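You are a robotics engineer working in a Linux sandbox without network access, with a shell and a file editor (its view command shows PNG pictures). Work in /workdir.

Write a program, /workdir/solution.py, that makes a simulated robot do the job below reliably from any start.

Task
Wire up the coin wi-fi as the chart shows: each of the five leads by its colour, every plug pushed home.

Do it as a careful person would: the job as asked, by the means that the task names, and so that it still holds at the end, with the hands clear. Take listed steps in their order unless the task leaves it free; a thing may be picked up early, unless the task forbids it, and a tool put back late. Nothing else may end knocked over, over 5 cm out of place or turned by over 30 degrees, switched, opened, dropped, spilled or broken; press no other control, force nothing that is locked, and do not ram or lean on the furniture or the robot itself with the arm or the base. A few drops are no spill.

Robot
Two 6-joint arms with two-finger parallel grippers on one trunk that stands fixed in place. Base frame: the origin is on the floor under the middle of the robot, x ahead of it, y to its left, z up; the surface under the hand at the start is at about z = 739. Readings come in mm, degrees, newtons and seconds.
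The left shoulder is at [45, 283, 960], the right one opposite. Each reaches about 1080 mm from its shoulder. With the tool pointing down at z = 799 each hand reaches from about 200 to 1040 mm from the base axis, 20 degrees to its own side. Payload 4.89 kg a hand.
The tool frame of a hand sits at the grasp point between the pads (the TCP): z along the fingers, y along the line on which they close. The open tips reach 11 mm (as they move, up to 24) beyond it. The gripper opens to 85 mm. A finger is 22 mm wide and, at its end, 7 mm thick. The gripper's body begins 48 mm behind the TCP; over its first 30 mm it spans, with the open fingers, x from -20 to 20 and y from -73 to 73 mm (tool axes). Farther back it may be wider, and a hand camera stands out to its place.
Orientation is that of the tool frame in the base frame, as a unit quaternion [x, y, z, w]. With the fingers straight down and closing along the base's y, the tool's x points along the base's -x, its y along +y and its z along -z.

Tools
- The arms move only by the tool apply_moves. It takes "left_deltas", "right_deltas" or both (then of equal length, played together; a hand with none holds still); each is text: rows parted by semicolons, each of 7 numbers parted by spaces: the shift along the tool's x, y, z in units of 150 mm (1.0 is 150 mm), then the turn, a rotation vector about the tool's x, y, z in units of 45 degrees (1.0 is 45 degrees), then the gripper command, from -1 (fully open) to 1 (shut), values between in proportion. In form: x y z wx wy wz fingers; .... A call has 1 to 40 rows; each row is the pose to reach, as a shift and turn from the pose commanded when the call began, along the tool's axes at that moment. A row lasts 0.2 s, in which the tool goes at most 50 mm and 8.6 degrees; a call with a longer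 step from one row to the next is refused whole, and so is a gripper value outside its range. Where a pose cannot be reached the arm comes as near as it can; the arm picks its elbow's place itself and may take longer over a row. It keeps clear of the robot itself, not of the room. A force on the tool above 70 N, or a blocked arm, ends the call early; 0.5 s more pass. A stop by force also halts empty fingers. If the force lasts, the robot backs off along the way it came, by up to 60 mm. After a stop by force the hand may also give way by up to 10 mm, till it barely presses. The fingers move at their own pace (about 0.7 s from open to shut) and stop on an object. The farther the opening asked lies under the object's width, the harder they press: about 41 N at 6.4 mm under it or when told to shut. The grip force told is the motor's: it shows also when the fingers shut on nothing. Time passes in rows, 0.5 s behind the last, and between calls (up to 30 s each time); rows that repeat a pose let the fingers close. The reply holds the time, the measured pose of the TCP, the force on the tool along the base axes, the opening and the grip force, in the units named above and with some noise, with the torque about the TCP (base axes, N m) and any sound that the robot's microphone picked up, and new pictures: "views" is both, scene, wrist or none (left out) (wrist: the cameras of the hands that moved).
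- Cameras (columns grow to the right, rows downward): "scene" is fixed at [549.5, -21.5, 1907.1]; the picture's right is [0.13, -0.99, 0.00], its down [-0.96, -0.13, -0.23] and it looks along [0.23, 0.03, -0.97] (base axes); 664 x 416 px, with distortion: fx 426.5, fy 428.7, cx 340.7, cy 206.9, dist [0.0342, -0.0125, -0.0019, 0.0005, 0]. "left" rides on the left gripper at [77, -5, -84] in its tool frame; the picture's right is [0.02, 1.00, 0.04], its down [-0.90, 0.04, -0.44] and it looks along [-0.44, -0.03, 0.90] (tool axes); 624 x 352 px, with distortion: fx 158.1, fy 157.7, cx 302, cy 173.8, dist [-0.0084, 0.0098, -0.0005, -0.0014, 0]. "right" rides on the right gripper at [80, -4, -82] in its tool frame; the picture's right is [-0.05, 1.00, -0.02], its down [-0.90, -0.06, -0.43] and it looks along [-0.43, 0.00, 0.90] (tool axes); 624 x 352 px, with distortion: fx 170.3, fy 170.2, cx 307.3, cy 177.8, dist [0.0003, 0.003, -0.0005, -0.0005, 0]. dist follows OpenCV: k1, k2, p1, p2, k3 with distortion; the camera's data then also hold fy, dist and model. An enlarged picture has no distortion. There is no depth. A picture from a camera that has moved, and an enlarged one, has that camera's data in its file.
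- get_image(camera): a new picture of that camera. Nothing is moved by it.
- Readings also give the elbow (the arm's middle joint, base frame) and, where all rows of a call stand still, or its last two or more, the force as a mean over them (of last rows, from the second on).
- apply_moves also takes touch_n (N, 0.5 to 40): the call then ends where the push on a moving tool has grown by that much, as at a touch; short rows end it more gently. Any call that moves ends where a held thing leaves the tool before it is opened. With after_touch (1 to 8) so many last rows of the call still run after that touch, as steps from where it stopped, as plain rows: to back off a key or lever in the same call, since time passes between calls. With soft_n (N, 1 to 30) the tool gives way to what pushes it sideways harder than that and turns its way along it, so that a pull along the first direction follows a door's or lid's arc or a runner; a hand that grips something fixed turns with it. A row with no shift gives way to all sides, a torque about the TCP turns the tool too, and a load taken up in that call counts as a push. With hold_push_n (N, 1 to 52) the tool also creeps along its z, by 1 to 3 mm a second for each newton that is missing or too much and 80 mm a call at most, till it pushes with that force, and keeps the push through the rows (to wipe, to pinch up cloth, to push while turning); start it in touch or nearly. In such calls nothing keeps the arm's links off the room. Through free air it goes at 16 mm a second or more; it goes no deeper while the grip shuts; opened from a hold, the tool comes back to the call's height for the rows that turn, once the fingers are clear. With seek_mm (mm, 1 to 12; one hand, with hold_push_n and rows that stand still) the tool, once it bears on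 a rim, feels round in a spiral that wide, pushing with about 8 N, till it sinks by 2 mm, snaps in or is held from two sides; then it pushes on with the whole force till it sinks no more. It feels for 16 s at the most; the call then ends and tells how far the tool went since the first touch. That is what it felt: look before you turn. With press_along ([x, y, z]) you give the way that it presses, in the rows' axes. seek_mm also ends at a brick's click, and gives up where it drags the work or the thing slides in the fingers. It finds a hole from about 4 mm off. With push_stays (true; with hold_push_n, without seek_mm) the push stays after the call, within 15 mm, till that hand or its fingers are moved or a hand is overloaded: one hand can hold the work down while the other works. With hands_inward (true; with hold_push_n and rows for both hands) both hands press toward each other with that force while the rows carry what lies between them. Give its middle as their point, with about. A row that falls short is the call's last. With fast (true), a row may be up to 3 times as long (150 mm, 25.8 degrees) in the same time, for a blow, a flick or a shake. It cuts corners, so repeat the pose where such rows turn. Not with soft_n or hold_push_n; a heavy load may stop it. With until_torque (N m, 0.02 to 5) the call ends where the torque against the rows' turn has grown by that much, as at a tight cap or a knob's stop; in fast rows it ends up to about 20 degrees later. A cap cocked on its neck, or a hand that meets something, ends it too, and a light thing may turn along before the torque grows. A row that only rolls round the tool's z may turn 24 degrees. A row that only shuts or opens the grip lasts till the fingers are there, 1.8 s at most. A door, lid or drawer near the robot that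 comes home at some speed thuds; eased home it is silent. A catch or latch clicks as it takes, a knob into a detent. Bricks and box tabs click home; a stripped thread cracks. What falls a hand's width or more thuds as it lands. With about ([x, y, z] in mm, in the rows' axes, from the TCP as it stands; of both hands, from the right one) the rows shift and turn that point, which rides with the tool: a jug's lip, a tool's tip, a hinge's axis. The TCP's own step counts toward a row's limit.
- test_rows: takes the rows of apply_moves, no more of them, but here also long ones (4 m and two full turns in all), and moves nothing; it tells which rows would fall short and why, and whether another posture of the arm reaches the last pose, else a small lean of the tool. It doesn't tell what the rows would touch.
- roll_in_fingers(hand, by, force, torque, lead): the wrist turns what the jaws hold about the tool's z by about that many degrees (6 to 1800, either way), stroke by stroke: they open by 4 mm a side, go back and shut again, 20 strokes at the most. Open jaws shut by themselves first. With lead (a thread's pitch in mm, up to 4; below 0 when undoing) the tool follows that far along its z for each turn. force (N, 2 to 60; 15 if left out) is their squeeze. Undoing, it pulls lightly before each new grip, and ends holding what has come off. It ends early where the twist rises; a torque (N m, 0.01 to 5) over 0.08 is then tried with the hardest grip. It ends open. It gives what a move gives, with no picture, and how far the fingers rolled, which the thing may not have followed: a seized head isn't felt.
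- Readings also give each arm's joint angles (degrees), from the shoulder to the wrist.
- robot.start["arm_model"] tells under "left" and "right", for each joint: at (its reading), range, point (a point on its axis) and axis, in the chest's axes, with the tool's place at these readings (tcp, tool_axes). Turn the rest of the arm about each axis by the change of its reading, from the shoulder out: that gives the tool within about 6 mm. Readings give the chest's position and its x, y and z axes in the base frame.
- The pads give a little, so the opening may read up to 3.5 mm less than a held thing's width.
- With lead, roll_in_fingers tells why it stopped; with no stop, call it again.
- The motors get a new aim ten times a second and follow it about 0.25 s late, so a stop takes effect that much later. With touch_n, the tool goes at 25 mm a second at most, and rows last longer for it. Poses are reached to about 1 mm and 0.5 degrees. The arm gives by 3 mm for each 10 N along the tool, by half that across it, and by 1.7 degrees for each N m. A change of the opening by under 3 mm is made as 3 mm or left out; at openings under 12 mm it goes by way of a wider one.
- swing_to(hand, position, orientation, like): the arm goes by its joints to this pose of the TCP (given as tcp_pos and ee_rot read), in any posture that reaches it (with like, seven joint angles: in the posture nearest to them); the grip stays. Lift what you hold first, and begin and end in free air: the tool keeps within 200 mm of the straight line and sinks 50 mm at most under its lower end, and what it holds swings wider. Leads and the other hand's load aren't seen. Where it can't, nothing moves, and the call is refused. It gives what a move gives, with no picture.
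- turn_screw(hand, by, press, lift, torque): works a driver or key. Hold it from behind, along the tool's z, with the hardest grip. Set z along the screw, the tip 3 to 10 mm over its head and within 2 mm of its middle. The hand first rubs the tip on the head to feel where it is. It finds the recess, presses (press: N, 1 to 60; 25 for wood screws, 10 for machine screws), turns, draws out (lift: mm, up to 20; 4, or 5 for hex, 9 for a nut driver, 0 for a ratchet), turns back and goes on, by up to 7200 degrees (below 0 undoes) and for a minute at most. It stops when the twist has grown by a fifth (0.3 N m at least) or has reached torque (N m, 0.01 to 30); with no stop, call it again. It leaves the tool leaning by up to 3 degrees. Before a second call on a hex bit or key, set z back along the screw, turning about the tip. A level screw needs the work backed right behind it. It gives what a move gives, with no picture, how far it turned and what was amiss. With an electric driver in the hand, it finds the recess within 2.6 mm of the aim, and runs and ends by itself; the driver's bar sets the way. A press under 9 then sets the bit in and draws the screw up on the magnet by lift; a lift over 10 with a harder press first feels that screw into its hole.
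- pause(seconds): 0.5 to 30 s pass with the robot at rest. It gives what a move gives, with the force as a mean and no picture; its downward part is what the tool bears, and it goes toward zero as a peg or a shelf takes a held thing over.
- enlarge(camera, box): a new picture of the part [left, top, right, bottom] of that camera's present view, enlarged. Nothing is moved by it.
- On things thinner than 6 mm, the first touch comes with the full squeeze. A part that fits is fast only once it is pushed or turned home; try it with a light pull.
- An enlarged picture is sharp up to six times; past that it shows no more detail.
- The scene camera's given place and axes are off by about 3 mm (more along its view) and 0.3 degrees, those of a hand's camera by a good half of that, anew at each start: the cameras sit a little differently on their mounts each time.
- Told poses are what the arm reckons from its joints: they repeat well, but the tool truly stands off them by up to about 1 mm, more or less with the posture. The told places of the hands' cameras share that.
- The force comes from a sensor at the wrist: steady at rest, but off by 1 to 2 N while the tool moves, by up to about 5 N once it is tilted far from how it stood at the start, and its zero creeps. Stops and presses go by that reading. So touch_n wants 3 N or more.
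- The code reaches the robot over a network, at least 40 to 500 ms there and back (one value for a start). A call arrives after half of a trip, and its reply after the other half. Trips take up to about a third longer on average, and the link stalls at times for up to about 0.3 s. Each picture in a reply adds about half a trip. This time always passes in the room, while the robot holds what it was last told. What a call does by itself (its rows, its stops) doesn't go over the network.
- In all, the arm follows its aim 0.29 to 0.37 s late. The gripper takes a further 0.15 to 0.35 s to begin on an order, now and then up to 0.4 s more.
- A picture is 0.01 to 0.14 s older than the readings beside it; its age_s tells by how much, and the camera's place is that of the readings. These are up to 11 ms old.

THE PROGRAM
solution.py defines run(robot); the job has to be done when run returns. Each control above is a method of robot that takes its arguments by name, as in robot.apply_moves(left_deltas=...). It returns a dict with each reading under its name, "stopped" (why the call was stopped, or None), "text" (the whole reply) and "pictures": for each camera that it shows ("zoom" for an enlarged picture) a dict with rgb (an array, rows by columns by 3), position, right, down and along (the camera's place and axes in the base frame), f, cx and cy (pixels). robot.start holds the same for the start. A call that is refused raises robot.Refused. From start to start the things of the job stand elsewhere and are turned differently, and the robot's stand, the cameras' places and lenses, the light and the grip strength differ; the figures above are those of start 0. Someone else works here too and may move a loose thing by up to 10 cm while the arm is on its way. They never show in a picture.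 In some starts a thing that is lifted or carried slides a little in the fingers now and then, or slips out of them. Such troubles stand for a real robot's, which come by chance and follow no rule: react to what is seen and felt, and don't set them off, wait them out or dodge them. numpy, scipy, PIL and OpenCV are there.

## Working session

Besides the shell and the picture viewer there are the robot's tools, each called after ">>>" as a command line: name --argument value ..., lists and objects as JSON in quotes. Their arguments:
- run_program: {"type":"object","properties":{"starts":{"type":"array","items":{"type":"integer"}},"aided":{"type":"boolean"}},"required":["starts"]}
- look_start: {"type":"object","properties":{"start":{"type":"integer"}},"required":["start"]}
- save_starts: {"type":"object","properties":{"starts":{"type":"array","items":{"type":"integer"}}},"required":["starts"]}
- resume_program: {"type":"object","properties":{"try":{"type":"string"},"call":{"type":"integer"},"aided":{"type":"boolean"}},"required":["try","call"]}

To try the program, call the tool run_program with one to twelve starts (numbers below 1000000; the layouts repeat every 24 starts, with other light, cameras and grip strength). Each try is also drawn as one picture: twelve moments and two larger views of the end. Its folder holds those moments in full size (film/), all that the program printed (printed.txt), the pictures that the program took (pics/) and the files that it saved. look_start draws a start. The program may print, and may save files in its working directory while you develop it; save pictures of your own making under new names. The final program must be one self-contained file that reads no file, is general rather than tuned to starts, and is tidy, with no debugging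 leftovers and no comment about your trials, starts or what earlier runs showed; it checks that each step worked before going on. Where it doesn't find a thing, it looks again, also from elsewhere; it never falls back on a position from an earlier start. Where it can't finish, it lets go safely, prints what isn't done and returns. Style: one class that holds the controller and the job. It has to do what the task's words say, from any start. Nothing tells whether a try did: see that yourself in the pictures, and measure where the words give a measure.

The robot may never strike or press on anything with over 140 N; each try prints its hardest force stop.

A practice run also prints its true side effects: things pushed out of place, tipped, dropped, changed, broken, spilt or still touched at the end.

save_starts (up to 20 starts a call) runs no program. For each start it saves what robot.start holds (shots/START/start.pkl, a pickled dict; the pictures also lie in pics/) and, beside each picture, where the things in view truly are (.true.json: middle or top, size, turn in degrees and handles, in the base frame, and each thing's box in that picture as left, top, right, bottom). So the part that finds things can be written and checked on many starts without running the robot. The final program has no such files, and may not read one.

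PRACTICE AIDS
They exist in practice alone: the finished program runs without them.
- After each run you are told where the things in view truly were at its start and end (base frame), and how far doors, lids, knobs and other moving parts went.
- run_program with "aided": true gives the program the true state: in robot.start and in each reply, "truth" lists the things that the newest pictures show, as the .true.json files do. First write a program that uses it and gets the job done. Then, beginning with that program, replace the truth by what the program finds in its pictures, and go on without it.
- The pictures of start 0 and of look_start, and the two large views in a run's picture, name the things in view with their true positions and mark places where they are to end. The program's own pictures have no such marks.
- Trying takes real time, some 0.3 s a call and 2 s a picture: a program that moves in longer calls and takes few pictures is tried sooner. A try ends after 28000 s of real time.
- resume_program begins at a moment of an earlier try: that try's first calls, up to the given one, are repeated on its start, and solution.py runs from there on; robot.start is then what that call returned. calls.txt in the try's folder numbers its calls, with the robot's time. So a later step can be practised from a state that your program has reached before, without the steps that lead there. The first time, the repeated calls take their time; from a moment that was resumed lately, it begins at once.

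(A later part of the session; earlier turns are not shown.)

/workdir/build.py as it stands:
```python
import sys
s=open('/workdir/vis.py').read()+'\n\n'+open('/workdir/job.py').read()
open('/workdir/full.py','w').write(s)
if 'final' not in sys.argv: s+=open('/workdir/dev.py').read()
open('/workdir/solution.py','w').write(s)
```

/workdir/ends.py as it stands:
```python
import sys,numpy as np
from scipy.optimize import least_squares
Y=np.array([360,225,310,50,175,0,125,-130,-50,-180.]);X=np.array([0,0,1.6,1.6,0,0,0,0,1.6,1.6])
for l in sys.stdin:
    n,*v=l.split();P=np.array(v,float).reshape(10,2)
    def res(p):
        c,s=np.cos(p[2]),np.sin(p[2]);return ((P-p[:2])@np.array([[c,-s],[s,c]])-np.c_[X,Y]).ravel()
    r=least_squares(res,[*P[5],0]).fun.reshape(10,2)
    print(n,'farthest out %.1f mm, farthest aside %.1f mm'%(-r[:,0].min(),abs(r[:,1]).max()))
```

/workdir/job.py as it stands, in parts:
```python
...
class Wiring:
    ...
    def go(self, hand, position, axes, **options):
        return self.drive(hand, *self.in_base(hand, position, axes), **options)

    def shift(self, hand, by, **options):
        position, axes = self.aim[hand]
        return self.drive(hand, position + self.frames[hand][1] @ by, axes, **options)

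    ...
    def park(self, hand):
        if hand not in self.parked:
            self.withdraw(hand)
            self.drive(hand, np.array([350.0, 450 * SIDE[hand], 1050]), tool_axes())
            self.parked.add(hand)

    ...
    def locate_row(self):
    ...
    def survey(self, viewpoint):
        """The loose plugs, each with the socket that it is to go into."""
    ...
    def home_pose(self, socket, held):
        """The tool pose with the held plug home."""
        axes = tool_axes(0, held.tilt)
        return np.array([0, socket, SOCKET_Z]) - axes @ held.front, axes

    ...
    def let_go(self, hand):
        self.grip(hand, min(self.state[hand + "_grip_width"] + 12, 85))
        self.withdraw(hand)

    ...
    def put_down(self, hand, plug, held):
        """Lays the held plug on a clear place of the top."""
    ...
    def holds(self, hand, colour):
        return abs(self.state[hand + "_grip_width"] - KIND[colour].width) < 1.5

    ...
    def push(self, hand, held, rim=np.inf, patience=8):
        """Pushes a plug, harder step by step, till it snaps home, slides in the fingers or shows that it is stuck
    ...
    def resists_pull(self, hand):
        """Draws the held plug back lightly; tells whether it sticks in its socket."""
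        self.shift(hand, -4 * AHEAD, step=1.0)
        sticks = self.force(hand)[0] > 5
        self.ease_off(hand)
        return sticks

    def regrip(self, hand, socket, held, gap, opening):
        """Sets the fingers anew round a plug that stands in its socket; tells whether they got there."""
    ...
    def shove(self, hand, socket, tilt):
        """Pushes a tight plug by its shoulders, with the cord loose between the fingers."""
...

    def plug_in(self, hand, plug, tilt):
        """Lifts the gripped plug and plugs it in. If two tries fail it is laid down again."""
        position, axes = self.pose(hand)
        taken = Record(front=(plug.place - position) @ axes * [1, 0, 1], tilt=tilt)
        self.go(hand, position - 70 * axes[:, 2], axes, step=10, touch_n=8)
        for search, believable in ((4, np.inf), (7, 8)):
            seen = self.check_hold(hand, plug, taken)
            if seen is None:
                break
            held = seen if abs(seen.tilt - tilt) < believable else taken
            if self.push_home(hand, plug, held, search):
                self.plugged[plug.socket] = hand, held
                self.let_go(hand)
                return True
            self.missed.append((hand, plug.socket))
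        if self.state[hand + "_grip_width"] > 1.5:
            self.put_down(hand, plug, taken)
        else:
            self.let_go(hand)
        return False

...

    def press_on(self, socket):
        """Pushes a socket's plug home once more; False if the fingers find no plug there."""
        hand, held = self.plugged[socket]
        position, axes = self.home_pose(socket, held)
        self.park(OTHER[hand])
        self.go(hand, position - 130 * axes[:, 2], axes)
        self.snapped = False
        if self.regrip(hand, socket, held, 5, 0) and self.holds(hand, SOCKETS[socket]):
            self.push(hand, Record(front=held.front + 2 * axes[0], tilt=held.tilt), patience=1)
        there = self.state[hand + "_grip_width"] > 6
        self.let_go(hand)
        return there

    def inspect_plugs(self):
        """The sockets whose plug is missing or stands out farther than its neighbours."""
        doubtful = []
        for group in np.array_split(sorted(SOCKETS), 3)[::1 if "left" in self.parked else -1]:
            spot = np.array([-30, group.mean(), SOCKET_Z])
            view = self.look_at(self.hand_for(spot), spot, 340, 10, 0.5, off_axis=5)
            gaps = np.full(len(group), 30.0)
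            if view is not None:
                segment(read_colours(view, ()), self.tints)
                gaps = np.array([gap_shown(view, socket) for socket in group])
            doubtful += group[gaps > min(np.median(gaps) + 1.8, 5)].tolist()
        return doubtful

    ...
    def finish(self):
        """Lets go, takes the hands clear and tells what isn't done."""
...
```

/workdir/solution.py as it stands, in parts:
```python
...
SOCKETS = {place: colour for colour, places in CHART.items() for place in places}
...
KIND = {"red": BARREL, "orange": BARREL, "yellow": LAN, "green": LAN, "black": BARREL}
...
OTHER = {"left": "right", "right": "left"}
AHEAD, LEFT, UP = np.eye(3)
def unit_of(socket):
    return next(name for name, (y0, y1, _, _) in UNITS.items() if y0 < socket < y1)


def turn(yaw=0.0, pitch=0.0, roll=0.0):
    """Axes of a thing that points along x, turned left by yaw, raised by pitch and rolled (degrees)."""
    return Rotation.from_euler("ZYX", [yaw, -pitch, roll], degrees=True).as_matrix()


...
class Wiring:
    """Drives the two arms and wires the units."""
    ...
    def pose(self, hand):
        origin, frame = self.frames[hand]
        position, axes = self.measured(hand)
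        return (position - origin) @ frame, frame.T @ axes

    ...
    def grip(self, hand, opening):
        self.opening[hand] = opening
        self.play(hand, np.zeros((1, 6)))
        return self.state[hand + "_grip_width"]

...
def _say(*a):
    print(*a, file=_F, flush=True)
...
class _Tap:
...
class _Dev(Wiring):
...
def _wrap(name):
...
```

```bash
cd /workdir && sed -n 1,75p vis.py; grep -n "^def " vis.py; sed -n '/^def fit_held/,/^def [a-z_]*(.*$/p' vis.py | head -60
```

```text
"""Wires up the coin wi-fi: finds the row of units and the loose plugs, and pushes each plug home in its socket.

Lengths are in mm and angles in degrees. Places are told in the row's frame: its origin is on the table top under
the timer's middle socket, x points into the units and y along them to the left.
"""
from types import SimpleNamespace as Record

import cv2
import numpy as np
from numpy.lib.stride_tricks import sliding_window_view
from scipy.optimize import least_squares, minimize
from scipy.spatial.transform import Rotation

# Each unit's extent along the row, its depth and its height.
UNITS = {
    "modem": (270, 400, 100, 85),
    "power": (100, 250, 110, 89),
    "timer": (-80, 80, 90, 168),
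    "aerial": (-210, -100, 100, 85),
}
# The wiring chart. A socket is named by its place along the row.
CHART = {
    "red": (360, 225),  # modem 9V to power 9V
    "orange": (125, -130),  # power 12V to aerial 12V
    "yellow": (310, 50),  # modem LAN to timer WAN
    "green": (-50, -180),  # timer LAN to aerial LAN
    "black": (175, 0),  # power 5V to timer 5V
}
COLOURS = tuple(CHART)
SOCKETS = {place: colour for colour, places in CHART.items() for place in places}
SOCKET_Z = 45.0

BARREL = Record(width=12.0, length=28.5, nose=9.5, flat=False)
LAN = Record(width=15.0, length=28.0, nose=12.5, flat=True)
KIND = {"red": BARREL, "orange": BARREL, "yellow": LAN, "green": LAN, "black": BARREL}
SLEEVE = 10.5  # length of the stiff sleeve behind a plug's body
CORD = 335.0

# The rough looks of the coloured leads; the tints are then learnt in the light at hand.
CHROMA = np.array([[1.15, 0.75], [0.62, 1.3], [0.24, 1.5], [-0.65, 0.28]])
TINTS = np.array([0.08, 0.42, 0.72])

TOP = (-285, 100, -480, 640)  # the part of the table top that is searched: from x to x, from y to y
ROUGH_TOP_Z = 740.0  # in the base frame; it only starts the search for the row
FINGER = 24.3  # how far nearly shut fingers reach beyond the TCP
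SIDE = {"left": 1, "right": -1}
OTHER = {"left": "right", "right": "left"}
AHEAD, LEFT, UP = np.eye(3)


def unit_of(socket):
    return next(name for name, (y0, y1, _, _) in UNITS.items() if y0 < socket < y1)


def turn(yaw=0.0, pitch=0.0, roll=0.0):
    """Axes of a thing that points along x, turned left by yaw, raised by pitch and rolled (degrees)."""
    return Rotation.from_euler("ZYX", [yaw, -pitch, roll], degrees=True).as_matrix()


def ramp(value, zero, one):
    return np.clip((value - zero) / (one - zero), 0, 1)


def grid(*axes):
    return np.stack(np.meshgrid(*axes, indexing="ij"), -1).astype(float)


def make_view(picture, origin=(0, 0, 0), axes=np.eye(3)):
    """A picture with its camera, told in the frame that has this origin and these axes."""
    return Record(
        rgb=picture["rgb"],
        eye=(picture["position"] - np.asarray(origin)) @ axes,
        axes=axes.T @ np.c_[picture["right"], picture["down"], picture["along"]],
        f=np.array([picture["f"], picture.get("fy", picture["f"])]),
        centre=np.array([picture["cx"], picture["cy"]]),
51:def unit_of(socket):
55:def turn(yaw=0.0, pitch=0.0, roll=0.0):
60:def ramp(value, zero, one):
64:def grid(*axes):
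68:def make_view(picture, origin=(0, 0, 0), axes=np.eye(3)):
81:def project(view, points):
90:def on_level(view, pixels, z):
97:def sample(image, pixels, outside=0.0):
105:def fill_hull(image, pixels, value):
110:def find_row(view, table_z):
149:def find_sockets(view, shift, yaw, reach):
172:def fit_sockets(views):
194:def chroma(rgb):
199:def tint_of(rgb):
204:def bearing(offset):
208:def seated(socket):
213:def free_top(view, plugged):
227:def read_colours(view, plugged):
254:def learn_tints(views):
264:def disc(view, radius):
268:def closed(view, mask, radius):
272:def pale_orange(view, orange, others):
285:def segment(view, tints):
307:def plan_of(views, x0, x1, y0, y1, step):
322:def find_plugs(plan, colour):
352:def mark_noses(plan, plugs):
362:def plug_parts(kind):
371:def outside_of(corners, pixels):
379:def fit_lying(view, guess):
404:def fit_held(view, colour, held):
451:def read_plan(plan, layer, points):
456:def trace_cord(plan, plug, length):
def fit_held(view, colour, held):
    """Fits the held plug's outline, in a view told in the tool frame, starting from how it was held before.
    A hold is the plug's front in the tool frame and the tool's tilt that makes the plug level."""
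    kind = KIND[colour]
    rgb = cv2.GaussianBlur(view.rgb.astype(np.float32), (0, 0), 0.8)
    wood = np.median(rgb[:len(rgb) // 5].reshape(-1, 3), 0)
    if colour == "black":
        own = ramp(np.log((rgb[..., :2].sum(2) + 6) / wood[:2].sum()), -0.1, -1.2)
    else:
        hue = np.radians(bearing(CHROMA[COLOURS.index(colour)] - chroma(wood)))
        offset = chroma(rgb) - chroma(wood)
        own = ramp(offset @ [np.sin(hue), np.cos(hue)] - 0.5 * abs(offset @ [np.cos(hue), -np.sin(hue)]), 0.1, 0.7)
    border = 400
    own = cv2.copyMakeBorder(own.astype(np.float32), *[border] * 4, cv2.BORDER_REPLICATE)
    body, sleeve = plug_parts(kind)
    cord = np.r_[sleeve[16:] * [1, 0.8, 0.8], sleeve[16:] * [1, 1.2, 1.2] - 6 * AHEAD]
    pads = grid([3 - kind.length, -4], [-12, 12], [-3, 3]).reshape(-1, 3)
    pivot, tilt = held.front - 18 * tool_axes(0, held.tilt)[0], held.tilt
    for turns, reach in ((np.arange(-27, 28, 3.0), 7.0), (np.arange(-3, 3.1, 0.75), 1.0)):
        scale = (pivot - view.eye) @ view.axes[:, 2] / view.f[0]
        margin, tried = int(reach / scale), []
        for level in tilt + turns:
            outlines = [project(view, (part + 18 * AHEAD) @ tool_axes(0, level) + pivot)
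                        for part in (body, sleeve, cord, pads)]
            corners = np.concatenate(outlines[:2]).astype(int)
            low, high = corners.min(0) - 8, corners.max(0) + 8
            pixels = grid(np.arange(low[1], high[1]), np.arange(low[0], high[0]))[..., ::-1]
            out = [outside_of(outline, pixels) * scale for outline in outlines]
            edge = np.minimum(out[0], out[1])
            pattern = (-edge * np.exp(-0.5 * (edge / 0.35) ** 2) * ramp(out[2], 0, 0.4)
                       * np.where(out[3] > 0, 1, 0 if colour == "black" else 0.25))
            inner, outer = np.maximum(pattern, 0), np.maximum(-pattern, 0)
            first, last = low + border - margin, high + border + margin
            match = cv2.matchTemplate(own[first[1]:last[1], first[0]:last[0]],
                                      (inner / inner.sum() - outer / outer.sum()).astype(np.float32), cv2.TM_CCORR)
            away = grid(*[np.arange(-margin, margin + 1) * scale] * 2) / [8, 5]
            _, score, _, at = cv2.minMaxLoc(match * np.exp(-0.5 * (away ** 2).sum(2)))
            tried.append((score * (1 - 0.006 * abs(level - held.tilt)), level, np.subtract(at, margin) * scale))
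        score, tilt, shift = max(tried, key=lambda each: each[0])
        sight = (pivot - view.eye) / np.linalg.norm(pivot - view.eye)
        shift = view.axes[:, :2] @ shift
        pivot = pivot + shift - sight * (shift @ sight)
    # The outline reads the tilt a little low and not sharply, so it is blended with the grasp's.
    tilt += 1.8 - np.clip((tilt + 1.3 - held.tilt) / 2, -1.5, 1.5)
    return Record(front=pivot + 18 * tool_axes(0, tilt)[0], tilt=tilt, score=score)


def read_plan(plan, layer, points):
```

```bash
cd /workdir && cp job.py job_v2.py && python - <<'E'
s=open('job.py').read()
old=s[s.index('    def press_on(self, socket):'):s.index('    def inspect_plugs(self):')]
s=s.replace(old,'''    def press_on(self, socket):
        """Pushes a socket's plug home once more; False if the fingers find no plug there."""
        hand, held = self.plugged[socket]
        there = self.push_standing(hand, socket, held) or self.state[hand + "_grip_width"] > 6
        self.let_go(hand)
        return there

''')
s=s.replace('''    def plug_in(self, hand, plug, tilt):
''','''    def push_standing(self, hand, socket, held):
        """Grips the plug that stands in a socket and pushes it on; False if the fingers get no hold of one."""
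        position, axes = self.home_pose(socket, held)
        self.park(OTHER[hand])
        self.go(hand, position - 130 * axes[:, 2], axes)
        self.snapped = False
        gripped = self.regrip(hand, socket, held, 5, 0) and self.holds(hand, SOCKETS[socket])
        if gripped:
            self.push(hand, Record(front=held.front + 2 * axes[0], tilt=held.tilt), patience=1)
        return gripped

    def recover(self, hand, plug, held):
        """Feels whether a failed try has left the plug in its socket. If so it is pushed home, or else drawn out
        and laid down; tells whether it is plugged in."""
        if self.push_standing(hand, plug.socket, held):
            if not self.snapped:
                self.shove(hand, plug.socket, held.tilt)
            if not self.snapped:
                self.regrip(hand, plug.socket, held, 3, 0)
                if self.shift(hand, -20 * AHEAD, step=3, touch_n=35) and self.holds(hand, plug.colour):
                    self.put_down(hand, plug, held)
                    return False
                print(f"The {plug.colour} plug sits fast in the {unit_of(plug.socket)} unit, but no snap was heard.")
            self.plugged[plug.socket] = hand, held
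        self.let_go(hand)
        return plug.socket in self.plugged

    def plug_in(self, hand, plug, tilt):
''')
s=s.replace('''        else:
            self.let_go(hand)
        return False

    def fetch''','''        else:
            self.let_go(hand)
        return (hand, plug.socket) in self.missed and self.recover(hand, plug, taken)

    def fetch''')
open('job.py','w').write(s)
E
python build.py && cat >> solution.py <<'E'

def run(robot):
    r = robot.start
    print({k: r[k] for k in ("left_grip_width", "left_ft_force", "left_tcp_pos", "right_grip_width")}, r.get("heard"), r.get("stopped"))
    tap = _Tap(robot)
    tap.start = {**robot.start, "pictures": {c: robot.get_image(camera=c)["pictures"][c] for c in ("scene", "left", "right")}}
    robot.enlarge(camera="left", box=[200, 100, 420, 300])
    w = _Dev(tap)
    w.opening["left"] = 0; w.parked = {"right"}
    w.frames = dict.fromkeys(w.frames, (np.array([864., -88.9, 733.8]), turn(0.31)))
    w.resists_pull("left"); w.shift("left", -20 * AHEAD, step=3, touch_n=35)
    w.let_go("left"); w.park("left")
    w.frames = dict.fromkeys(w.frames, (np.zeros(3), np.eye(3)))
    w.locate_row()
    w.plugged = {y: None for y in SOCKETS if y != 125}
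    w.survey(0)
    print(w.recover("left", Record(colour="orange", socket=125, place=np.array([-100., 0, 6])), Record(front=np.array([-16.4, 0, 25.5]), tilt=18)))
    w.finish()
E
```

```text
(no output)
```

>>> resume_program --try "039_start4034" --call 532

```text
start 4034: the program ran to its end; ended at 1311 s after 80 calls; force stops 0; side effects: none; picture: runs/041_start4034/film.png
truly, at the start (base frame, mm): red lead middle [708.0, 379.0, 737.0]; red plug middle [830.0, 404.0, 740.0], turned -99.0 degrees; red plug middle [779.0, 291.0, 740.0], turned -112.0 degrees; yellow lead middle [625.0, 188.0, 737.0]; yellow plug middle [739.0, 220.0, 740.0], turned -106.0 degrees; yellow plug middle [708.0, 95.0, 740.0], turned -117.0 degrees; black lead middle [698.0, 14.0, 737.0]; black plug middle [808.0, 35.0, 740.0], turned -100.0 degrees; black plug middle [791.0, -33.0, 740.0], turned -93.0 degrees; orange lead middle [701.0, -161.0, 737.0]; orange plug middle [791.0, -155.0, 740.0], turned -126.0 degrees; orange plug middle [803.0, -217.0, 740.0], turned -113.0 degrees; green lead middle [689.0, -259.0, 738.0]; green plug middle [752.0, -166.0, 740.0], turned -68.0 degrees; green plug middle [812.0, -264.0, 740.0], turned -57.0 degrees
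truly, at the end (base frame, mm): red lead middle [752.0, 203.0, 758.0]; red plug middle [849.0, 271.0, 779.0], turned -90.0 degrees; red plug middle [850.0, 136.0, 779.0], turned -90.0 degrees; yellow lead middle [773.0, 90.0, 764.0]; yellow plug middle [851.0, 221.0, 779.0], turned -89.0 degrees; yellow plug middle [852.0, -39.0, 779.0], turned -90.0 degrees; black lead middle [757.0, -3.0, 756.0]; black plug middle [849.0, 86.0, 779.0], turned -89.0 degrees; black plug middle [851.0, -89.0, 779.0], turned -90.0 degrees; orange lead middle [770.0, -94.0, 763.0]; orange plug middle [847.0, 35.0, 778.0], turned -89.0 degrees; orange plug middle [851.0, -218.0, 778.0], turned -92.0 degrees; green lead middle [762.0, -181.0, 761.0]; green plug middle [852.0, -138.0, 779.0], turned -92.0 degrees; green plug middle [854.0, -269.0, 779.0], turned -90.0 degrees
{'left_grip_width': 0.0, 'left_ft_force': [-1.5, 0.0, 0.7], 'left_tcp_pos': [846.0, 38.2, 809.8], 'right_grip_width': 31.5} None stopped in row 3 (left hand): the held thing left the tool; the commanded pose is now the measured one
False
Not done: the orange lead is not plugged into the power unit.
```

```bash
cd /workdir && cut -c1-200 runs/041_start4034/log.txt | sed -n '1,14p;45,120p'; P=runs/041_start4034/pics; ls $P | head -12
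```

```text
> resists_pull [left] 
  #1 l t=1150 p=[-21.4, 126.6, 75.6] ypr=[-0.3, 19.2, 0.5] F=[-1.3, 0.2, 0.3] w=0.0   
  #2 l t=1151 p=[-21.4, 126.6, 75.5] ypr=[-0.3, 19.2, 0.5] F=[-1.1, 0.3, 0.2] w=0.0   
< resists_pull False
#3 l t=1153 p=[-41.8, 126.7, 75.8] ypr=[-0.3, 19.2, 0.5] F=[-1.1, 0.2, 0.0] w=0.0   
#4 l t=1154 p=[-41.7, 126.7, 75.9] ypr=[-0.3, 19.2, 0.5] F=[-1.1, -0.2, -0.1] w=11.9   
> withdraw [left] 
  #5 l t=1159 p=[-77.4, 126.4, 178.6] ypr=[-0.3, 19.3, 0.5] F=[-1.3, 0.0, -0.3] w=11.9   
< withdraw None
> withdraw [left] 
< withdraw None
#6 l t=1163 p=[-510.4, 541.8, 316.0] ypr=[-0.4, 0.3, 0.0] F=[-0.9, 0.2, 0.3] w=11.9   
> locate_row [] 
  #8 l t=1168 p=[-87.8, 338.3, 147.9] ypr=[-0.1, 28.9, 0.1] F=[-1.9, 0.8, -0.5] w=11.9   
    #33 l t=1213 p=[-104.8, 3.4, 180.6] ypr=[0.0, 29.0, 0.2] F=[-1.1, 0.6, -0.5] w=11.9   
  < withdraw None
  #34 l t=1217 p=[-504.8, 537.0, 308.5] ypr=[0.8, 0.2, -0.3] F=[-0.5, -0.0, 0.1] w=11.9   
  #35 r t=1221 p=[-93.7, -161.0, 143.9] ypr=[0.3, 28.7, -0.3] F=[0.3, 0.1, 0.2] w=85.0   
  #36 zoom right measure_sockets
  #37 r t=1223 p=[-92.6, -5.6, 145.5] ypr=[0.1, 29.1, -0.2] F=[0.8, -0.1, -0.3] w=85.0   
  #38 zoom right measure_sockets
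  #39 r t=1226 p=[-92.9, 169.4, 145.8] ypr=[-0.1, 28.8, 0.3] F=[1.1, 0.2, 0.0] w=85.0   
  #40 zoom right measure_sockets
  > withdraw [right] 
    #41 r t=1228 p=[-111.9, 168.9, 180.9] ypr=[-0.2, 28.8, 0.2] F=[0.8, 0.4, -0.3] w=85.0   
  < withdraw None
  #42 r t=1232 p=[-491.5, -363.4, 309.4] ypr=[1.1, 0.3, 0.2] F=[0.3, 1.1, -0.3] w=85.0   
  #43 r t=1236 p=[-284.8, -110.8, 459.1] ypr=[0.7, 14.6, -0.2] F=[0.1, 0.6, -0.5] w=85.0   
  > withdraw [right] 
  < withdraw None
  #45 r t=1239 p=[-491.0, -363.6, 309.0] ypr=[1.0, 0.1, 0.2] F=[0.3, 1.0, -0.2] w=85.0   
  #46 l t=1242 p=[-87.8, 338.7, 147.7] ypr=[0.1, 29.0, -0.0] F=[-1.9, 0.2, -0.1] w=11.9   
  #47 zoom left measure_sockets
  #48 l t=1245 p=[-87.3, 178.2, 148.4] ypr=[0.2, 29.0, -0.1] F=[-1.4, 0.4, -0.3] w=11.9   
  #49 zoom left measure_sockets
  #50 l t=1247 p=[-88.3, 3.2, 148.7] ypr=[-0.3, 28.9, 0.1] F=[-1.4, 0.9, 0.0] w=11.9   
  #51 zoom left measure_sockets
  > withdraw [left] 
    #52 l t=1250 p=[-105.8, 3.5, 180.1] ypr=[-0.3, 28.9, 0.1] F=[-1.6, 0.9, -0.1] w=11.9   
  < withdraw None
  #53 l t=1254 p=[-499.6, 539.5, 310.7] ypr=[-0.2, 0.3, 0.0] F=[-0.4, 0.0, 0.6] w=11.9   
  #54 r t=1258 p=[-92.5, -161.1, 145.3] ypr=[0.3, 28.8, -0.2] F=[0.3, 0.4, 0.0] w=85.0   
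  #55 zoom right measure_sockets
  #56 r t=1260 p=[-93.2, -5.7, 145.4] ypr=[0.1, 29.2, -0.0] F=[0.8, -0.3, 0.2] w=85.0   
  #57 zoom right measure_sockets
  #58 r t=1263 p=[-92.1, 169.3, 145.6] ypr=[-0.2, 29.0, 0.2] F=[1.0, 0.1, 0.1] w=85.0   
  #59 zoom right measure_sockets
  > withdraw [right] 
    #60 r t=1265 p=[-110.5, 169.0, 180.1] ypr=[-0.1, 29.0, 0.3] F=[1.2, 0.3, 0.2] w=85.0   
  < withdraw None
  #61 r t=1270 p=[-501.3, -357.4, 311.2] ypr=[-0.4, 0.3, 0.1] F=[0.6, 0.8, -0.3] w=85.0   
< locate_row False
> survey [0] 
  #62 r t=1273 p=[-118.7, -194.7, 381.8] ypr=[-0.0, -0.0, -0.2] F=[0.0, 0.5, 0.3] w=85.0   
  #63 zoom right survey
  #64 r t=1276 p=[-117.3, 94.9, 381.8] ypr=[0.1, -0.0, -0.2] F=[0.5, 0.4, -0.1] w=85.0   
  #65 zoom right survey
  > withdraw [right] 
  < withdraw None
  #66 r t=1280 p=[-501.4, -359.0, 310.5] ypr=[-0.0, 0.2, 0.0] F=[0.7, 0.4, 0.3] w=85.0   
  #67 l t=1284 p=[-110.6, 393.2, 382.7] ypr=[-0.1, -0.1, 0.2] F=[-0.9, 0.3, 0.3] w=11.9   
  #68 zoom left survey
< survey 
#69 l t=1288 p=[-62.8, 126.5, 187.2] ypr=[0.1, 17.9, 0.1] F=[-1.7, 0.2, 0.6] w=11.9   
> regrip [left, 125, {front=[-16.4, 0.0, 25.5] tilt=18}, 5, 0] 
  #70 l t=1290 p=[-63.2, 125.5, 187.2] ypr=[0.1, 17.9, 0.1] F=[-1.5, 0.5, 0.3] w=24.1   
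  #71 l t=1296 p=[-28.5, 125.1, 64.3] ypr=[0.1, 17.9, -0.0] F=[-1.2, 0.6, 0.5] w=24.1   
  #72 l t=1298 p=[-28.3, 124.8, 63.5] ypr=[0.1, 17.9, 0.1] F=[-1.1, 0.6, 0.6] w=24.1   
  #73 l t=1299 p=[-28.3, 124.4, 64.0] ypr=[0.1, 17.9, 0.1] F=[-1.1, 0.1, 0.2] w=0.0   
< regrip True
#74 l t=1301 p=[-28.3, 124.4, 64.0] ypr=[0.1, 17.9, 0.1] F=[-1.2, 0.2, 0.1] w=11.9   
> withdraw [left] 
  #75 l t=1306 p=[-65.6, 124.1, 179.1] ypr=[0.1, 17.9, 0.1] F=[-1.4, 0.7, 0.2] w=11.9   
< withdraw None
> withdraw [left] 
< withdraw None
#76 l t=1310 p=[-500.0, 539.6, 309.1] ypr=[-0.1, 0.3, -0.2] F=[-0.5, 0.1, 0.9] w=11.9   
592_scene.json
592_scene.png
593_left.json
593_left.png
594_right.json
594_right.png
595_zoom.json
595_zoom.png
602_scene.json
602_scene.png
604_zoom.json
604_zoom.png
```

```bash
cd /workdir && python - <<'E'
s=open('solution.py').read()
s=s.replace('''    w.frames = dict.fromkeys(w.frames, (np.zeros(3), np.eye(3)))
    w.locate_row()
''','')
open('solution.py','w').write(s)
E
tail -18 solution.py
```

```text
        pickle.dump(dict(log=_LOG, frames=w.frames), open("log.pkl", "wb"))
        print("plugged", len(w.plugged), "setbacks", len(w.setbacks))

def run(robot):
    r = robot.start
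    print({k: r[k] for k in ("left_grip_width", "left_ft_force", "left_tcp_pos", "right_grip_width")}, r.get("heard"), r.get("stopped"))
    tap = _Tap(robot)
    tap.start = {**robot.start, "pictures": {c: robot.get_image(camera=c)["pictures"][c] for c in ("scene", "left", "right")}}
    robot.enlarge(camera="left", box=[200, 100, 420, 300])
    w = _Dev(tap)
    w.opening["left"] = 0; w.parked = {"right"}
    w.frames = dict.fromkeys(w.frames, (np.array([864., -88.9, 733.8]), turn(0.31)))
    w.resists_pull("left"); w.shift("left", -20 * AHEAD, step=3, touch_n=35)
    w.let_go("left"); w.park("left")
    w.plugged = {y: None for y in SOCKETS if y != 125}
    w.survey(0)
    print(w.recover("left", Record(colour="orange", socket=125, place=np.array([-100., 0, 6])), Record(front=np.array([-16.4, 0, 25.5]), tilt=18)))
    w.finish()
```

>>> resume_program --try "039_start4034" --call 532

```text
start 4034: the program ran to its end; ended at 1208 s after 29 calls; force stops 0; side effects: none; picture: runs/042_start4034/film.png
truly, at the start (base frame, mm): red lead middle [708.0, 379.0, 737.0]; red plug middle [830.0, 404.0, 740.0], turned -99.0 degrees; red plug middle [779.0, 291.0, 740.0], turned -112.0 degrees; yellow lead middle [625.0, 188.0, 737.0]; yellow plug middle [739.0, 220.0, 740.0], turned -106.0 degrees; yellow plug middle [708.0, 95.0, 740.0], turned -117.0 degrees; black lead middle [698.0, 14.0, 737.0]; black plug middle [808.0, 35.0, 740.0], turned -100.0 degrees; black plug middle [791.0, -33.0, 740.0], turned -93.0 degrees; orange lead middle [701.0, -161.0, 737.0]; orange plug middle [791.0, -155.0, 740.0], turned -126.0 degrees; orange plug middle [803.0, -217.0, 740.0], turned -113.0 degrees; green lead middle [689.0, -259.0, 738.0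]; green plug middle [752.0, -166.0, 740.0], turned -68.0 degrees; green plug middle [812.0, -264.0, 740.0], turned -57.0 degrees
truly, at the end (base frame, mm): red lead middle [752.0, 203.0, 758.0]; red plug middle [849.0, 271.0, 779.0], turned -90.0 degrees; red plug middle [850.0, 136.0, 779.0], turned -90.0 degrees; yellow lead middle [773.0, 91.0, 764.0]; yellow plug middle [851.0, 221.0, 779.0], turned -89.0 degrees; yellow plug middle [852.0, -39.0, 779.0], turned -90.0 degrees; black lead middle [757.0, -2.0, 756.0]; black plug middle [849.0, 86.0, 779.0], turned -89.0 degrees; black plug middle [851.0, -89.0, 779.0], turned -90.0 degrees; orange lead middle [772.0, -92.0, 764.0]; orange plug middle [850.0, 36.0, 778.0], turned -90.0 degrees; orange plug middle [851.0, -218.0, 778.0], turned -92.0 degrees; green lead middle [762.0, -181.0, 761.0]; green plug middle [852.0, -138.0, 779.0], turned -92.0 degrees; green plug middle [854.0, -269.0, 779.0], turned -90.0 degrees
{'left_grip_width': 0.0, 'left_ft_force': [-1.5, 0.0, 0.7], 'left_tcp_pos': [846.0, 38.2, 809.8], 'right_grip_width': 31.5} None stopped in row 3 (left hand): the held thing left the tool; the commanded pose is now the measured one
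True
```

```bash
cd /workdir && cut -c1-200 runs/042_start4034/log.txt | tail -26
python build.py && cat >> solution.py <<'E'

# fault injection: the hand lets go of some plugs part way in, or ignores the snap
_push = Wiring.push
_count = {"n": 0, "armed": None}
_ph = _Dev.push_home
def _push_home(self, hand, plug, held, search):
    _count["n"] += 1
    mode = {1: 8, 3: 3, 5: "deaf", 7: 12, 9: 5}.get(_count["n"])
    if mode is None:
        return _ph(self, hand, plug, held, search)
    _say(f"INJECT {mode} {plug.colour} {plug.socket}")
    if mode == "deaf":
        _ph(self, hand, plug, held, search)
    else:
        nose = KIND[plug.colour].nose
        home, axes = self.home_pose(plug.socket, held)
        before = home - (nose + 5) * AHEAD
        self.go(hand, before + [-10, 0, 22], axes, step=10, touch_n=10)
        self.go(hand, before, axes, step=5, touch_n=8, rest=1)
        self.shift(hand, before - self.pose(hand)[0])
        self.shift(hand, home - before - 2.5 * AHEAD, step=1.0, touch_n=mode)
    self.grip(hand, KIND[plug.colour].width + 10)
    self.shift(hand, 20 * UP, step=5)
    self.grip(hand, 0)
    self.snapped = False
    self.shift(hand, -20 * AHEAD, step=3, touch_n=35)
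    return False
_Dev.push_home = _push_home
_wrap("recover"); _wrap("push_standing")
E
```

```text
  #9 r t=1170 p=[-118.2, 94.5, 383.2] ypr=[-0.1, -0.1, 0.0] F=[0.2, 0.6, -0.3] w=85.0   
  #10 zoom right survey
  > withdraw [right] 
  < withdraw None
  #11 r t=1174 p=[-514.7, -358.8, 315.4] ypr=[-0.1, 0.2, 0.2] F=[0.6, 0.7, -0.1] w=85.0   
  #12 l t=1178 p=[-111.2, 392.7, 381.7] ypr=[0.1, -0.2, 0.3] F=[-0.4, 0.2, 0.6] w=11.9   
  #13 zoom left survey
< survey o125(-126,-33,120,0.37)
#14 l t=1181 p=[-64.5, 124.2, 187.5] ypr=[-0.1, 17.9, 0.1] F=[-1.5, 0.4, 0.4] w=11.9   
> regrip [left, 125, {front=[-16.4, 0.0, 25.5] tilt=18}, 5, 0] 
  #15 l t=1182 p=[-64.5, 124.3, 187.6] ypr=[-0.1, 17.9, 0.1] F=[-1.4, 0.7, 0.3] w=24.1   
  #16 l t=1189 p=[-28.4, 124.7, 64.5] ypr=[-0.1, 17.9, 0.1] F=[-1.7, 0.1, 0.3] w=24.1   
  #17 l t=1190 p=[-28.5, 124.6, 63.5] ypr=[-0.1, 17.9, 0.1] F=[-1.5, 0.4, 0.6] w=24.1   
  #18 l t=1191 p=[-28.6, 124.5, 63.4] ypr=[-0.1, 17.9, 0.1] F=[-1.4, 0.4, 0.8] w=11.9   
< regrip True
#19 l t=1193 p=[-28.4, 124.6, 63.6] ypr=[-0.1, 17.6, 0.1] F=[-10.6, 0.3, 1.4] w=11.9   
#20 l t=1194 p=[-27.0, 124.5, 63.8] ypr=[-0.1, 17.4, 0.1] F=[-13.0, 1.4, 1.4] w=11.9 snap  
#21 l t=1196 p=[-25.7, 124.5, 64.1] ypr=[-0.1, 17.1, 0.2] F=[-19.4, 2.2, 3.0] w=11.9   
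#22 l t=1197 p=[-26.0, 124.7, 63.8] ypr=[-0.2, 17.7, -0.1] F=[-0.3, -2.3, 0.6] w=11.9   
#23 l t=1198 p=[-26.2, 125.7, 64.8] ypr=[-0.2, 17.7, -0.1] F=[-1.4, 0.3, -0.1] w=23.4   
> withdraw [left] 
  #24 l t=1204 p=[-62.8, 126.7, 179.5] ypr=[-0.2, 17.8, -0.1] F=[-1.2, 0.4, 0.0] w=23.4   
< withdraw None
> withdraw [left] 
< withdraw None
#25 l t=1208 p=[-510.6, 541.6, 314.8] ypr=[-0.3, 0.3, -0.2] F=[-0.5, 0.0, 0.5] w=23.4   
```

>>> run_program --starts '[4032,4033,4035,4042]'

```text
start 4032: the program ran to its end; ended at 1115 s after 495 calls; force stops 0; side effects: none; picture: runs/043_start4032/film.png
truly, at the start (base frame, mm): red lead middle [671.0, 235.0, 742.0]; red plug middle [779.0, 286.0, 745.0], turned -77.0 degrees; red plug middle [764.0, 218.0, 745.0], turned -69.0 degrees; yellow lead middle [720.0, 73.0, 742.0]; yellow plug middle [812.0, 86.0, 745.0], turned -95.0 degrees; yellow plug middle [832.0, 50.0, 745.0], turned -86.0 degrees; black lead middle [683.0, -108.0, 745.0]; black plug middle [760.0, -29.0, 745.0], turned -55.0 degrees; black plug middle [776.0, -95.0, 746.0], turned -55.0 degrees; orange lead middle [655.0, -193.0, 744.0]; orange plug middle [765.0, -162.0, 746.0], turned -99.0 degrees; orange plug middle [748.0, -258.0, 745.0], turned -101.0 degrees; green lead middle [665.0, -290.0, 743.0]; green plug middle [776.0, -339.0, 745.0], turned -137.0 degrees; green plug middle [696.0, -392.0, 745.0], turned -129.0 degrees
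truly, at the end (base frame, mm): red lead middle [789.0, 142.0, 762.0]; red plug middle [895.0, 197.0, 784.0], turned -98.0 degrees; red plug middle [876.0, 63.0, 784.0], turned -98.0 degrees; yellow lead middle [795.0, 29.0, 767.0]; yellow plug middle [890.0, 147.0, 784.0], turned -97.0 degrees; yellow plug middle [855.0, -111.0, 784.0], turned -98.0 degrees; black lead middle [771.0, -66.0, 762.0]; black plug middle [870.0, 13.0, 784.0], turned -97.0 degrees; black plug middle [846.0, -160.0, 784.0], turned -99.0 degrees; orange lead middle [772.0, -149.0, 762.0]; orange plug middle [863.0, -36.0, 783.0], turned -99.0 degrees; orange plug middle [829.0, -289.0, 784.0], turned -99.0 degrees; green lead middle [735.0, -257.0, 761.0]; green plug middle [841.0, -210.0, 784.0], turned -98.0 degrees; green plug middle [824.0, -338.0, 784.0], turned -98.0 degrees
plugged 10 setbacks 3

start 4033: the program ran to its end; ended at 1209 s after 570 calls; force stops 0; side effects: none; picture: runs/043_start4033/film.png
truly, at the start (base frame, mm): red lead middle [594.0, 431.0, 748.0]; red plug middle [700.0, 506.0, 751.0], turned -57.0 degrees; red plug middle [675.0, 402.0, 751.0], turned -51.0 degrees; yellow lead middle [663.0, 267.0, 748.0]; yellow plug middle [769.0, 327.0, 751.0], turned -84.0 degrees; yellow plug middle [763.0, 227.0, 751.0], turned -81.0 degrees; black lead middle [658.0, 87.0, 748.0]; black plug middle [740.0, 102.0, 751.0], turned -116.0 degrees; black plug middle [774.0, 60.0, 751.0], turned -86.0 degrees; orange lead middle [692.0, -60.0, 748.0]; orange plug middle [755.0, 34.0, 751.0], turned -52.0 degrees; orange plug middle [793.0, -33.0, 751.0], turned -62.0 degrees; green lead middle [667.0, -156.0, 749.0]; green plug middle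 [778.0, -183.0, 751.0], turned -107.0 degrees; green plug middle [729.0, -239.0, 751.0], turned -118.0 degrees
truly, at the end (base frame, mm): red lead middle [700.0, 330.0, 769.0]; red plug middle [783.0, 406.0, 790.0], turned -78.0 degrees; red plug middle [810.0, 274.0, 790.0], turned -79.0 degrees; yellow lead middle [747.0, 216.0, 769.0]; yellow plug middle [795.0, 357.0, 790.0], turned -78.0 degrees; yellow plug middle [847.0, 103.0, 790.0], turned -80.0 degrees; black lead middle [765.0, 98.0, 774.0]; black plug middle [821.0, 225.0, 790.0], turned -78.0 degrees; black plug middle [856.0, 54.0, 790.0], turned -78.0 degrees; orange lead middle [782.0, 41.0, 770.0]; orange plug middle [831.0, 176.0, 789.0], turned -77.0 degrees; orange plug middle [882.0, -73.0, 790.0], turned -79.0 degrees; green lead middle [783.0, -74.0, 768.0]; green plug middle [868.0, 5.0, 790.0], turned -78.0 degrees; green plug middle [893.0, -123.0, 790.0], turned -78.0 degrees
plugged 10 setbacks 3

start 4035: the program ran to its end; ended at 1508 s after 754 calls; force stops 0; side effects: none; picture: runs/043_start4035/film.png
truly, at the start (base frame, mm): red lead middle [706.0, 258.0, 739.0]; red plug middle [781.0, 357.0, 742.0], turned -62.0 degrees; red plug middle [818.0, 237.0, 742.0], turned -69.0 degrees; yellow lead middle [728.0, 67.0, 739.0]; yellow plug middle [816.0, 148.0, 742.0], turned -69.0 degrees; yellow plug middle [843.0, 13.0, 742.0], turned -95.0 degrees; black lead middle [741.0, 19.0, 740.0]; black plug middle [841.0, 107.0, 742.0], turned -66.0 degrees; black plug middle [839.0, -33.0, 742.0], turned -82.0 degrees; orange lead middle [710.0, -194.0, 739.0]; orange plug middle [811.0, -155.0, 742.0], turned -104.0 degrees; orange plug middle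 [802.0, -281.0, 742.0], turned -89.0 degrees; green lead middle [627.0, -179.0, 740.0]; green plug middle [731.0, -154.0, 742.0], turned -99.0 degrees; green plug middle [724.0, -182.0, 742.0], turned -65.0 degrees
truly, at the end (base frame, mm): red lead middle [810.0, 234.0, 760.0]; red plug middle [915.0, 289.0, 781.0], turned -97.0 degrees; red plug middle [898.0, 155.0, 782.0], turned -97.0 degrees; yellow lead middle [821.0, 118.0, 758.0]; yellow plug middle [911.0, 239.0, 781.0], turned -97.0 degrees; yellow plug middle [879.0, -19.0, 781.0], turned -97.0 degrees; black lead middle [791.0, 28.0, 758.0]; black plug middle [892.0, 105.0, 780.0], turned -97.0 degrees; black plug middle [871.0, -69.0, 781.0], turned -97.0 degrees; orange lead middle [794.0, -62.0, 764.0]; orange plug middle [886.0, 55.0, 781.0], turned -95.0 degrees; orange plug middle [855.0, -198.0, 781.0], turned -97.0 degrees; green lead middle [763.0, -167.0, 761.0]; green plug middle [867.0, -118.0, 781.0], turned -97.0 degrees; green plug middle [851.0, -248.0, 781.0], turned -97.0 degrees
The black plug sits fast in the power unit, but no snap was heard.
plugged 10 setbacks 2

start 4042: the program ran to its end; ended at 1192 s after 588 calls; force stops 0; side effects: none; picture: runs/043_start4042/film.png
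truly, at the start (base frame, mm): red lead middle [705.0, 168.0, 751.0]; red plug middle [748.0, 243.0, 751.0], turned -62.0 degrees; red plug middle [802.0, 236.0, 751.0], turned -34.0 degrees; yellow lead middle [696.0, 119.0, 752.0]; yellow plug middle [837.0, 134.0, 751.0], turned -90.0 degrees; yellow plug middle [737.0, 48.0, 753.0], turned -100.0 degrees; black lead middle [698.0, 39.0, 749.0]; black plug middle [795.0, 91.0, 751.0], turned -78.0 degrees; black plug middle [804.0, 4.0, 751.0], turned -84.0 degrees; orange lead middle [683.0, -107.0, 749.0]; orange plug middle [781.0, -86.0, 751.0], turned -108.0 degrees; orange plug middle [785.0, -152.0, 751.0], turned -106.0 degrees; green lead middle [611.0, -152.0, 750.0]; green plug middle [729.0, -99.0, 751.0], turned -86.0 degrees; green plug middle [696.0, -199.0, 751.0], turned -72.0 degrees
truly, at the end (base frame, mm): red lead middle [768.0, 235.0, 767.0]; red plug middle [868.0, 297.0, 789.0], turned -92.0 degrees; red plug middle [863.0, 162.0, 790.0], turned -92.0 degrees; yellow lead middle [791.0, 112.0, 777.0]; yellow plug middle [868.0, 247.0, 790.0], turned -92.0 degrees; yellow plug middle [858.0, -13.0, 790.0], turned -93.0 degrees; black lead middle [781.0, 55.0, 770.0]; black plug middle [861.0, 112.0, 790.0], turned -93.0 degrees; black plug middle [854.0, -63.0, 790.0], turned -93.0 degrees; orange lead middle [778.0, -64.0, 772.0]; orange plug middle [859.0, 62.0, 790.0], turned -92.0 degrees; orange plug middle [849.0, -193.0, 790.0], turned -93.0 degrees; green lead middle [753.0, -167.0, 769.0]; green plug middle [854.0, -113.0, 791.0], turned -92.0 degrees; green plug middle [849.0, -243.0, 790.0], turned -92.0 degrees
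plugged 10 setbacks 3
```

```bash
cd /workdir && for s in 4032 4033 4035 4042; do echo == $s; grep -E "INJECT|< (recover|push_standing)|> (shove|put_down)| pop|thud" runs/043_start$s/log.txt | sed -E 's/^ +//; s/(> [a-z_]+).*/\1/; s/#.*(pop|thud).*/\1/' | tr '\n' ';' | sed 's/INJECT/\nINJECT/g'; echo; done
python ends.py <<E
4032 895 197 876 63 890 147 855 -111 870 13 846 -160 863 -36 829 -289 841 -210 824 -338
4033 783 406 810 274 795 357 847 103 821 225 856 54 831 176 882 -73 868 5 893 -123
4035 915 289 898 155 911 239 879 -19 892 105 871 -69 886 55 855 -198 867 -118 851 -248
4042 868 297 863 162 868 247 858 -13 861 112 854 -63 859 62 849 -193 854 -113 849 -243
E
python build.py final && md5sum solution.py && wc -l solution.py && grep -cE "INJECT|_say|pickle|truth" solution.py; awk 'length>120' solution.py | wc -l; cp solution.py final_v3.py; diff final_v2.py final_v3.py
```

```text
== 4032

INJECT 8 green -50;< push_standing True;< recover True;
INJECT 3 orange 125;< push_standing False;< recover False;
INJECT deaf orange 125;< push_standing False;< recover False;
INJECT 12 black 175;< push_standing True;< recover True;
INJECT 5 yellow 50;< push_standing False;< recover False;
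== 4033

INJECT 8 yellow 50;< push_standing True;< recover True;
INJECT 3 red 225;< push_standing False;< recover False;
INJECT deaf red 225;thud;< push_standing False;< recover False;
INJECT 12 black 175;< push_standing True;< recover True;
INJECT 5 black 0;< push_standing False;< recover False;
== 4035

INJECT 8 yellow 310;< push_standing True;< recover True;
INJECT 3 black 175;< push_standing True;> shove;< recover True;
INJECT deaf red 360;< push_standing True;> shove;pop;> put_down;< recover False;
INJECT 12 red 225;< push_standing True;< recover True;
INJECT 5 orange 125;< push_standing True;< recover True;< push_standing False;< push_standing True;< push_standing True;
== 4042

INJECT 8 black 0;< push_standing True;< recover True;
INJECT 3 red 225;< push_standing False;< recover False;
INJECT deaf red 360;< push_standing True;> shove;pop;> put_down;< recover False;
INJECT 12 black 175;< push_standing True;< recover True;
INJECT 5 orange 125;< push_standing False;< recover False;
4032 farthest out 0.6 mm, farthest aside 0.6 mm
4033 farthest out 0.8 mm, farthest aside 0.7 mm
4035 farthest out 0.5 mm, farthest aside 0.5 mm
4042 farthest out 0.2 mm, farthest aside 0.2 mm
1ec58d899b5be0cf244fd22a988e5dab  solution.py
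1219 solution.py
0
0
1087a1088,1114
>     def push_standing(self, hand, socket, held):
>         """Grips the plug that stands in a socket and pushes it on; False if the fingers get no hold of one."""
>         position, axes = self.home_pose(socket, held)
>         self.park(OTHER[hand])
>         self.go(hand, position - 130 * axes[:, 2], axes)
>         self.snapped = False
>         gripped = self.regrip(hand, socket, held, 5, 0) and self.holds(hand, SOCKETS[socket])
>         if gripped:
>             self.push(hand, Record(front=held.front + 2 * axes[0], tilt=held.tilt), patience=1)
>         return gripped
> 
>     def recover(self, hand, plug, held):
>         """Feels whether a failed try has left the plug in its socket. If so it is pushed home, or else drawn out
>         and laid down; tells whether it is plugged in."""
>         if self.push_standing(hand, plug.socket, held):
>             if not self.snapped:
>                 self.shove(hand, plug.socket, held.tilt)
>             if not self.snapped:
>                 self.regrip(hand, plug.socket, held, 3, 0)
>                 if self.shift(hand, -20 * AHEAD, step=3, touch_n=35) and self.holds(hand, plug.colour):
>                     self.put_down(hand, plug, held)
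>                     return False
>                 print(f"The {plug.colour} plug sits fast in the {unit_of(plug.socket)} unit, but no snap was heard.")
>             self.plugged[plug.socket] = hand, held
>         self.let_go(hand)
>         return plug.socket in self.plugged
> 
1107c1134
<         return False
---
>         return (hand, plug.socket) in self.missed and self.recover(hand, plug, taken)
1136,1142c1163
<         position, axes = self.home_pose(socket, held)
<         self.park(OTHER[hand])
<         self.go(hand, position - 130 * axes[:, 2], axes)
<         self.snapped = False
<         if self.regrip(hand, socket, held, 5, 0) and self.holds(hand, SOCKETS[socket]):
<             self.push(hand, Record(front=held.front + 2 * axes[0], tilt=held.tilt), patience=1)
<         there = self.state[hand + "_grip_width"] > 6
---
>         there = self.push_standing(hand, socket, held) or self.state[hand + "_grip_width"] > 6
```

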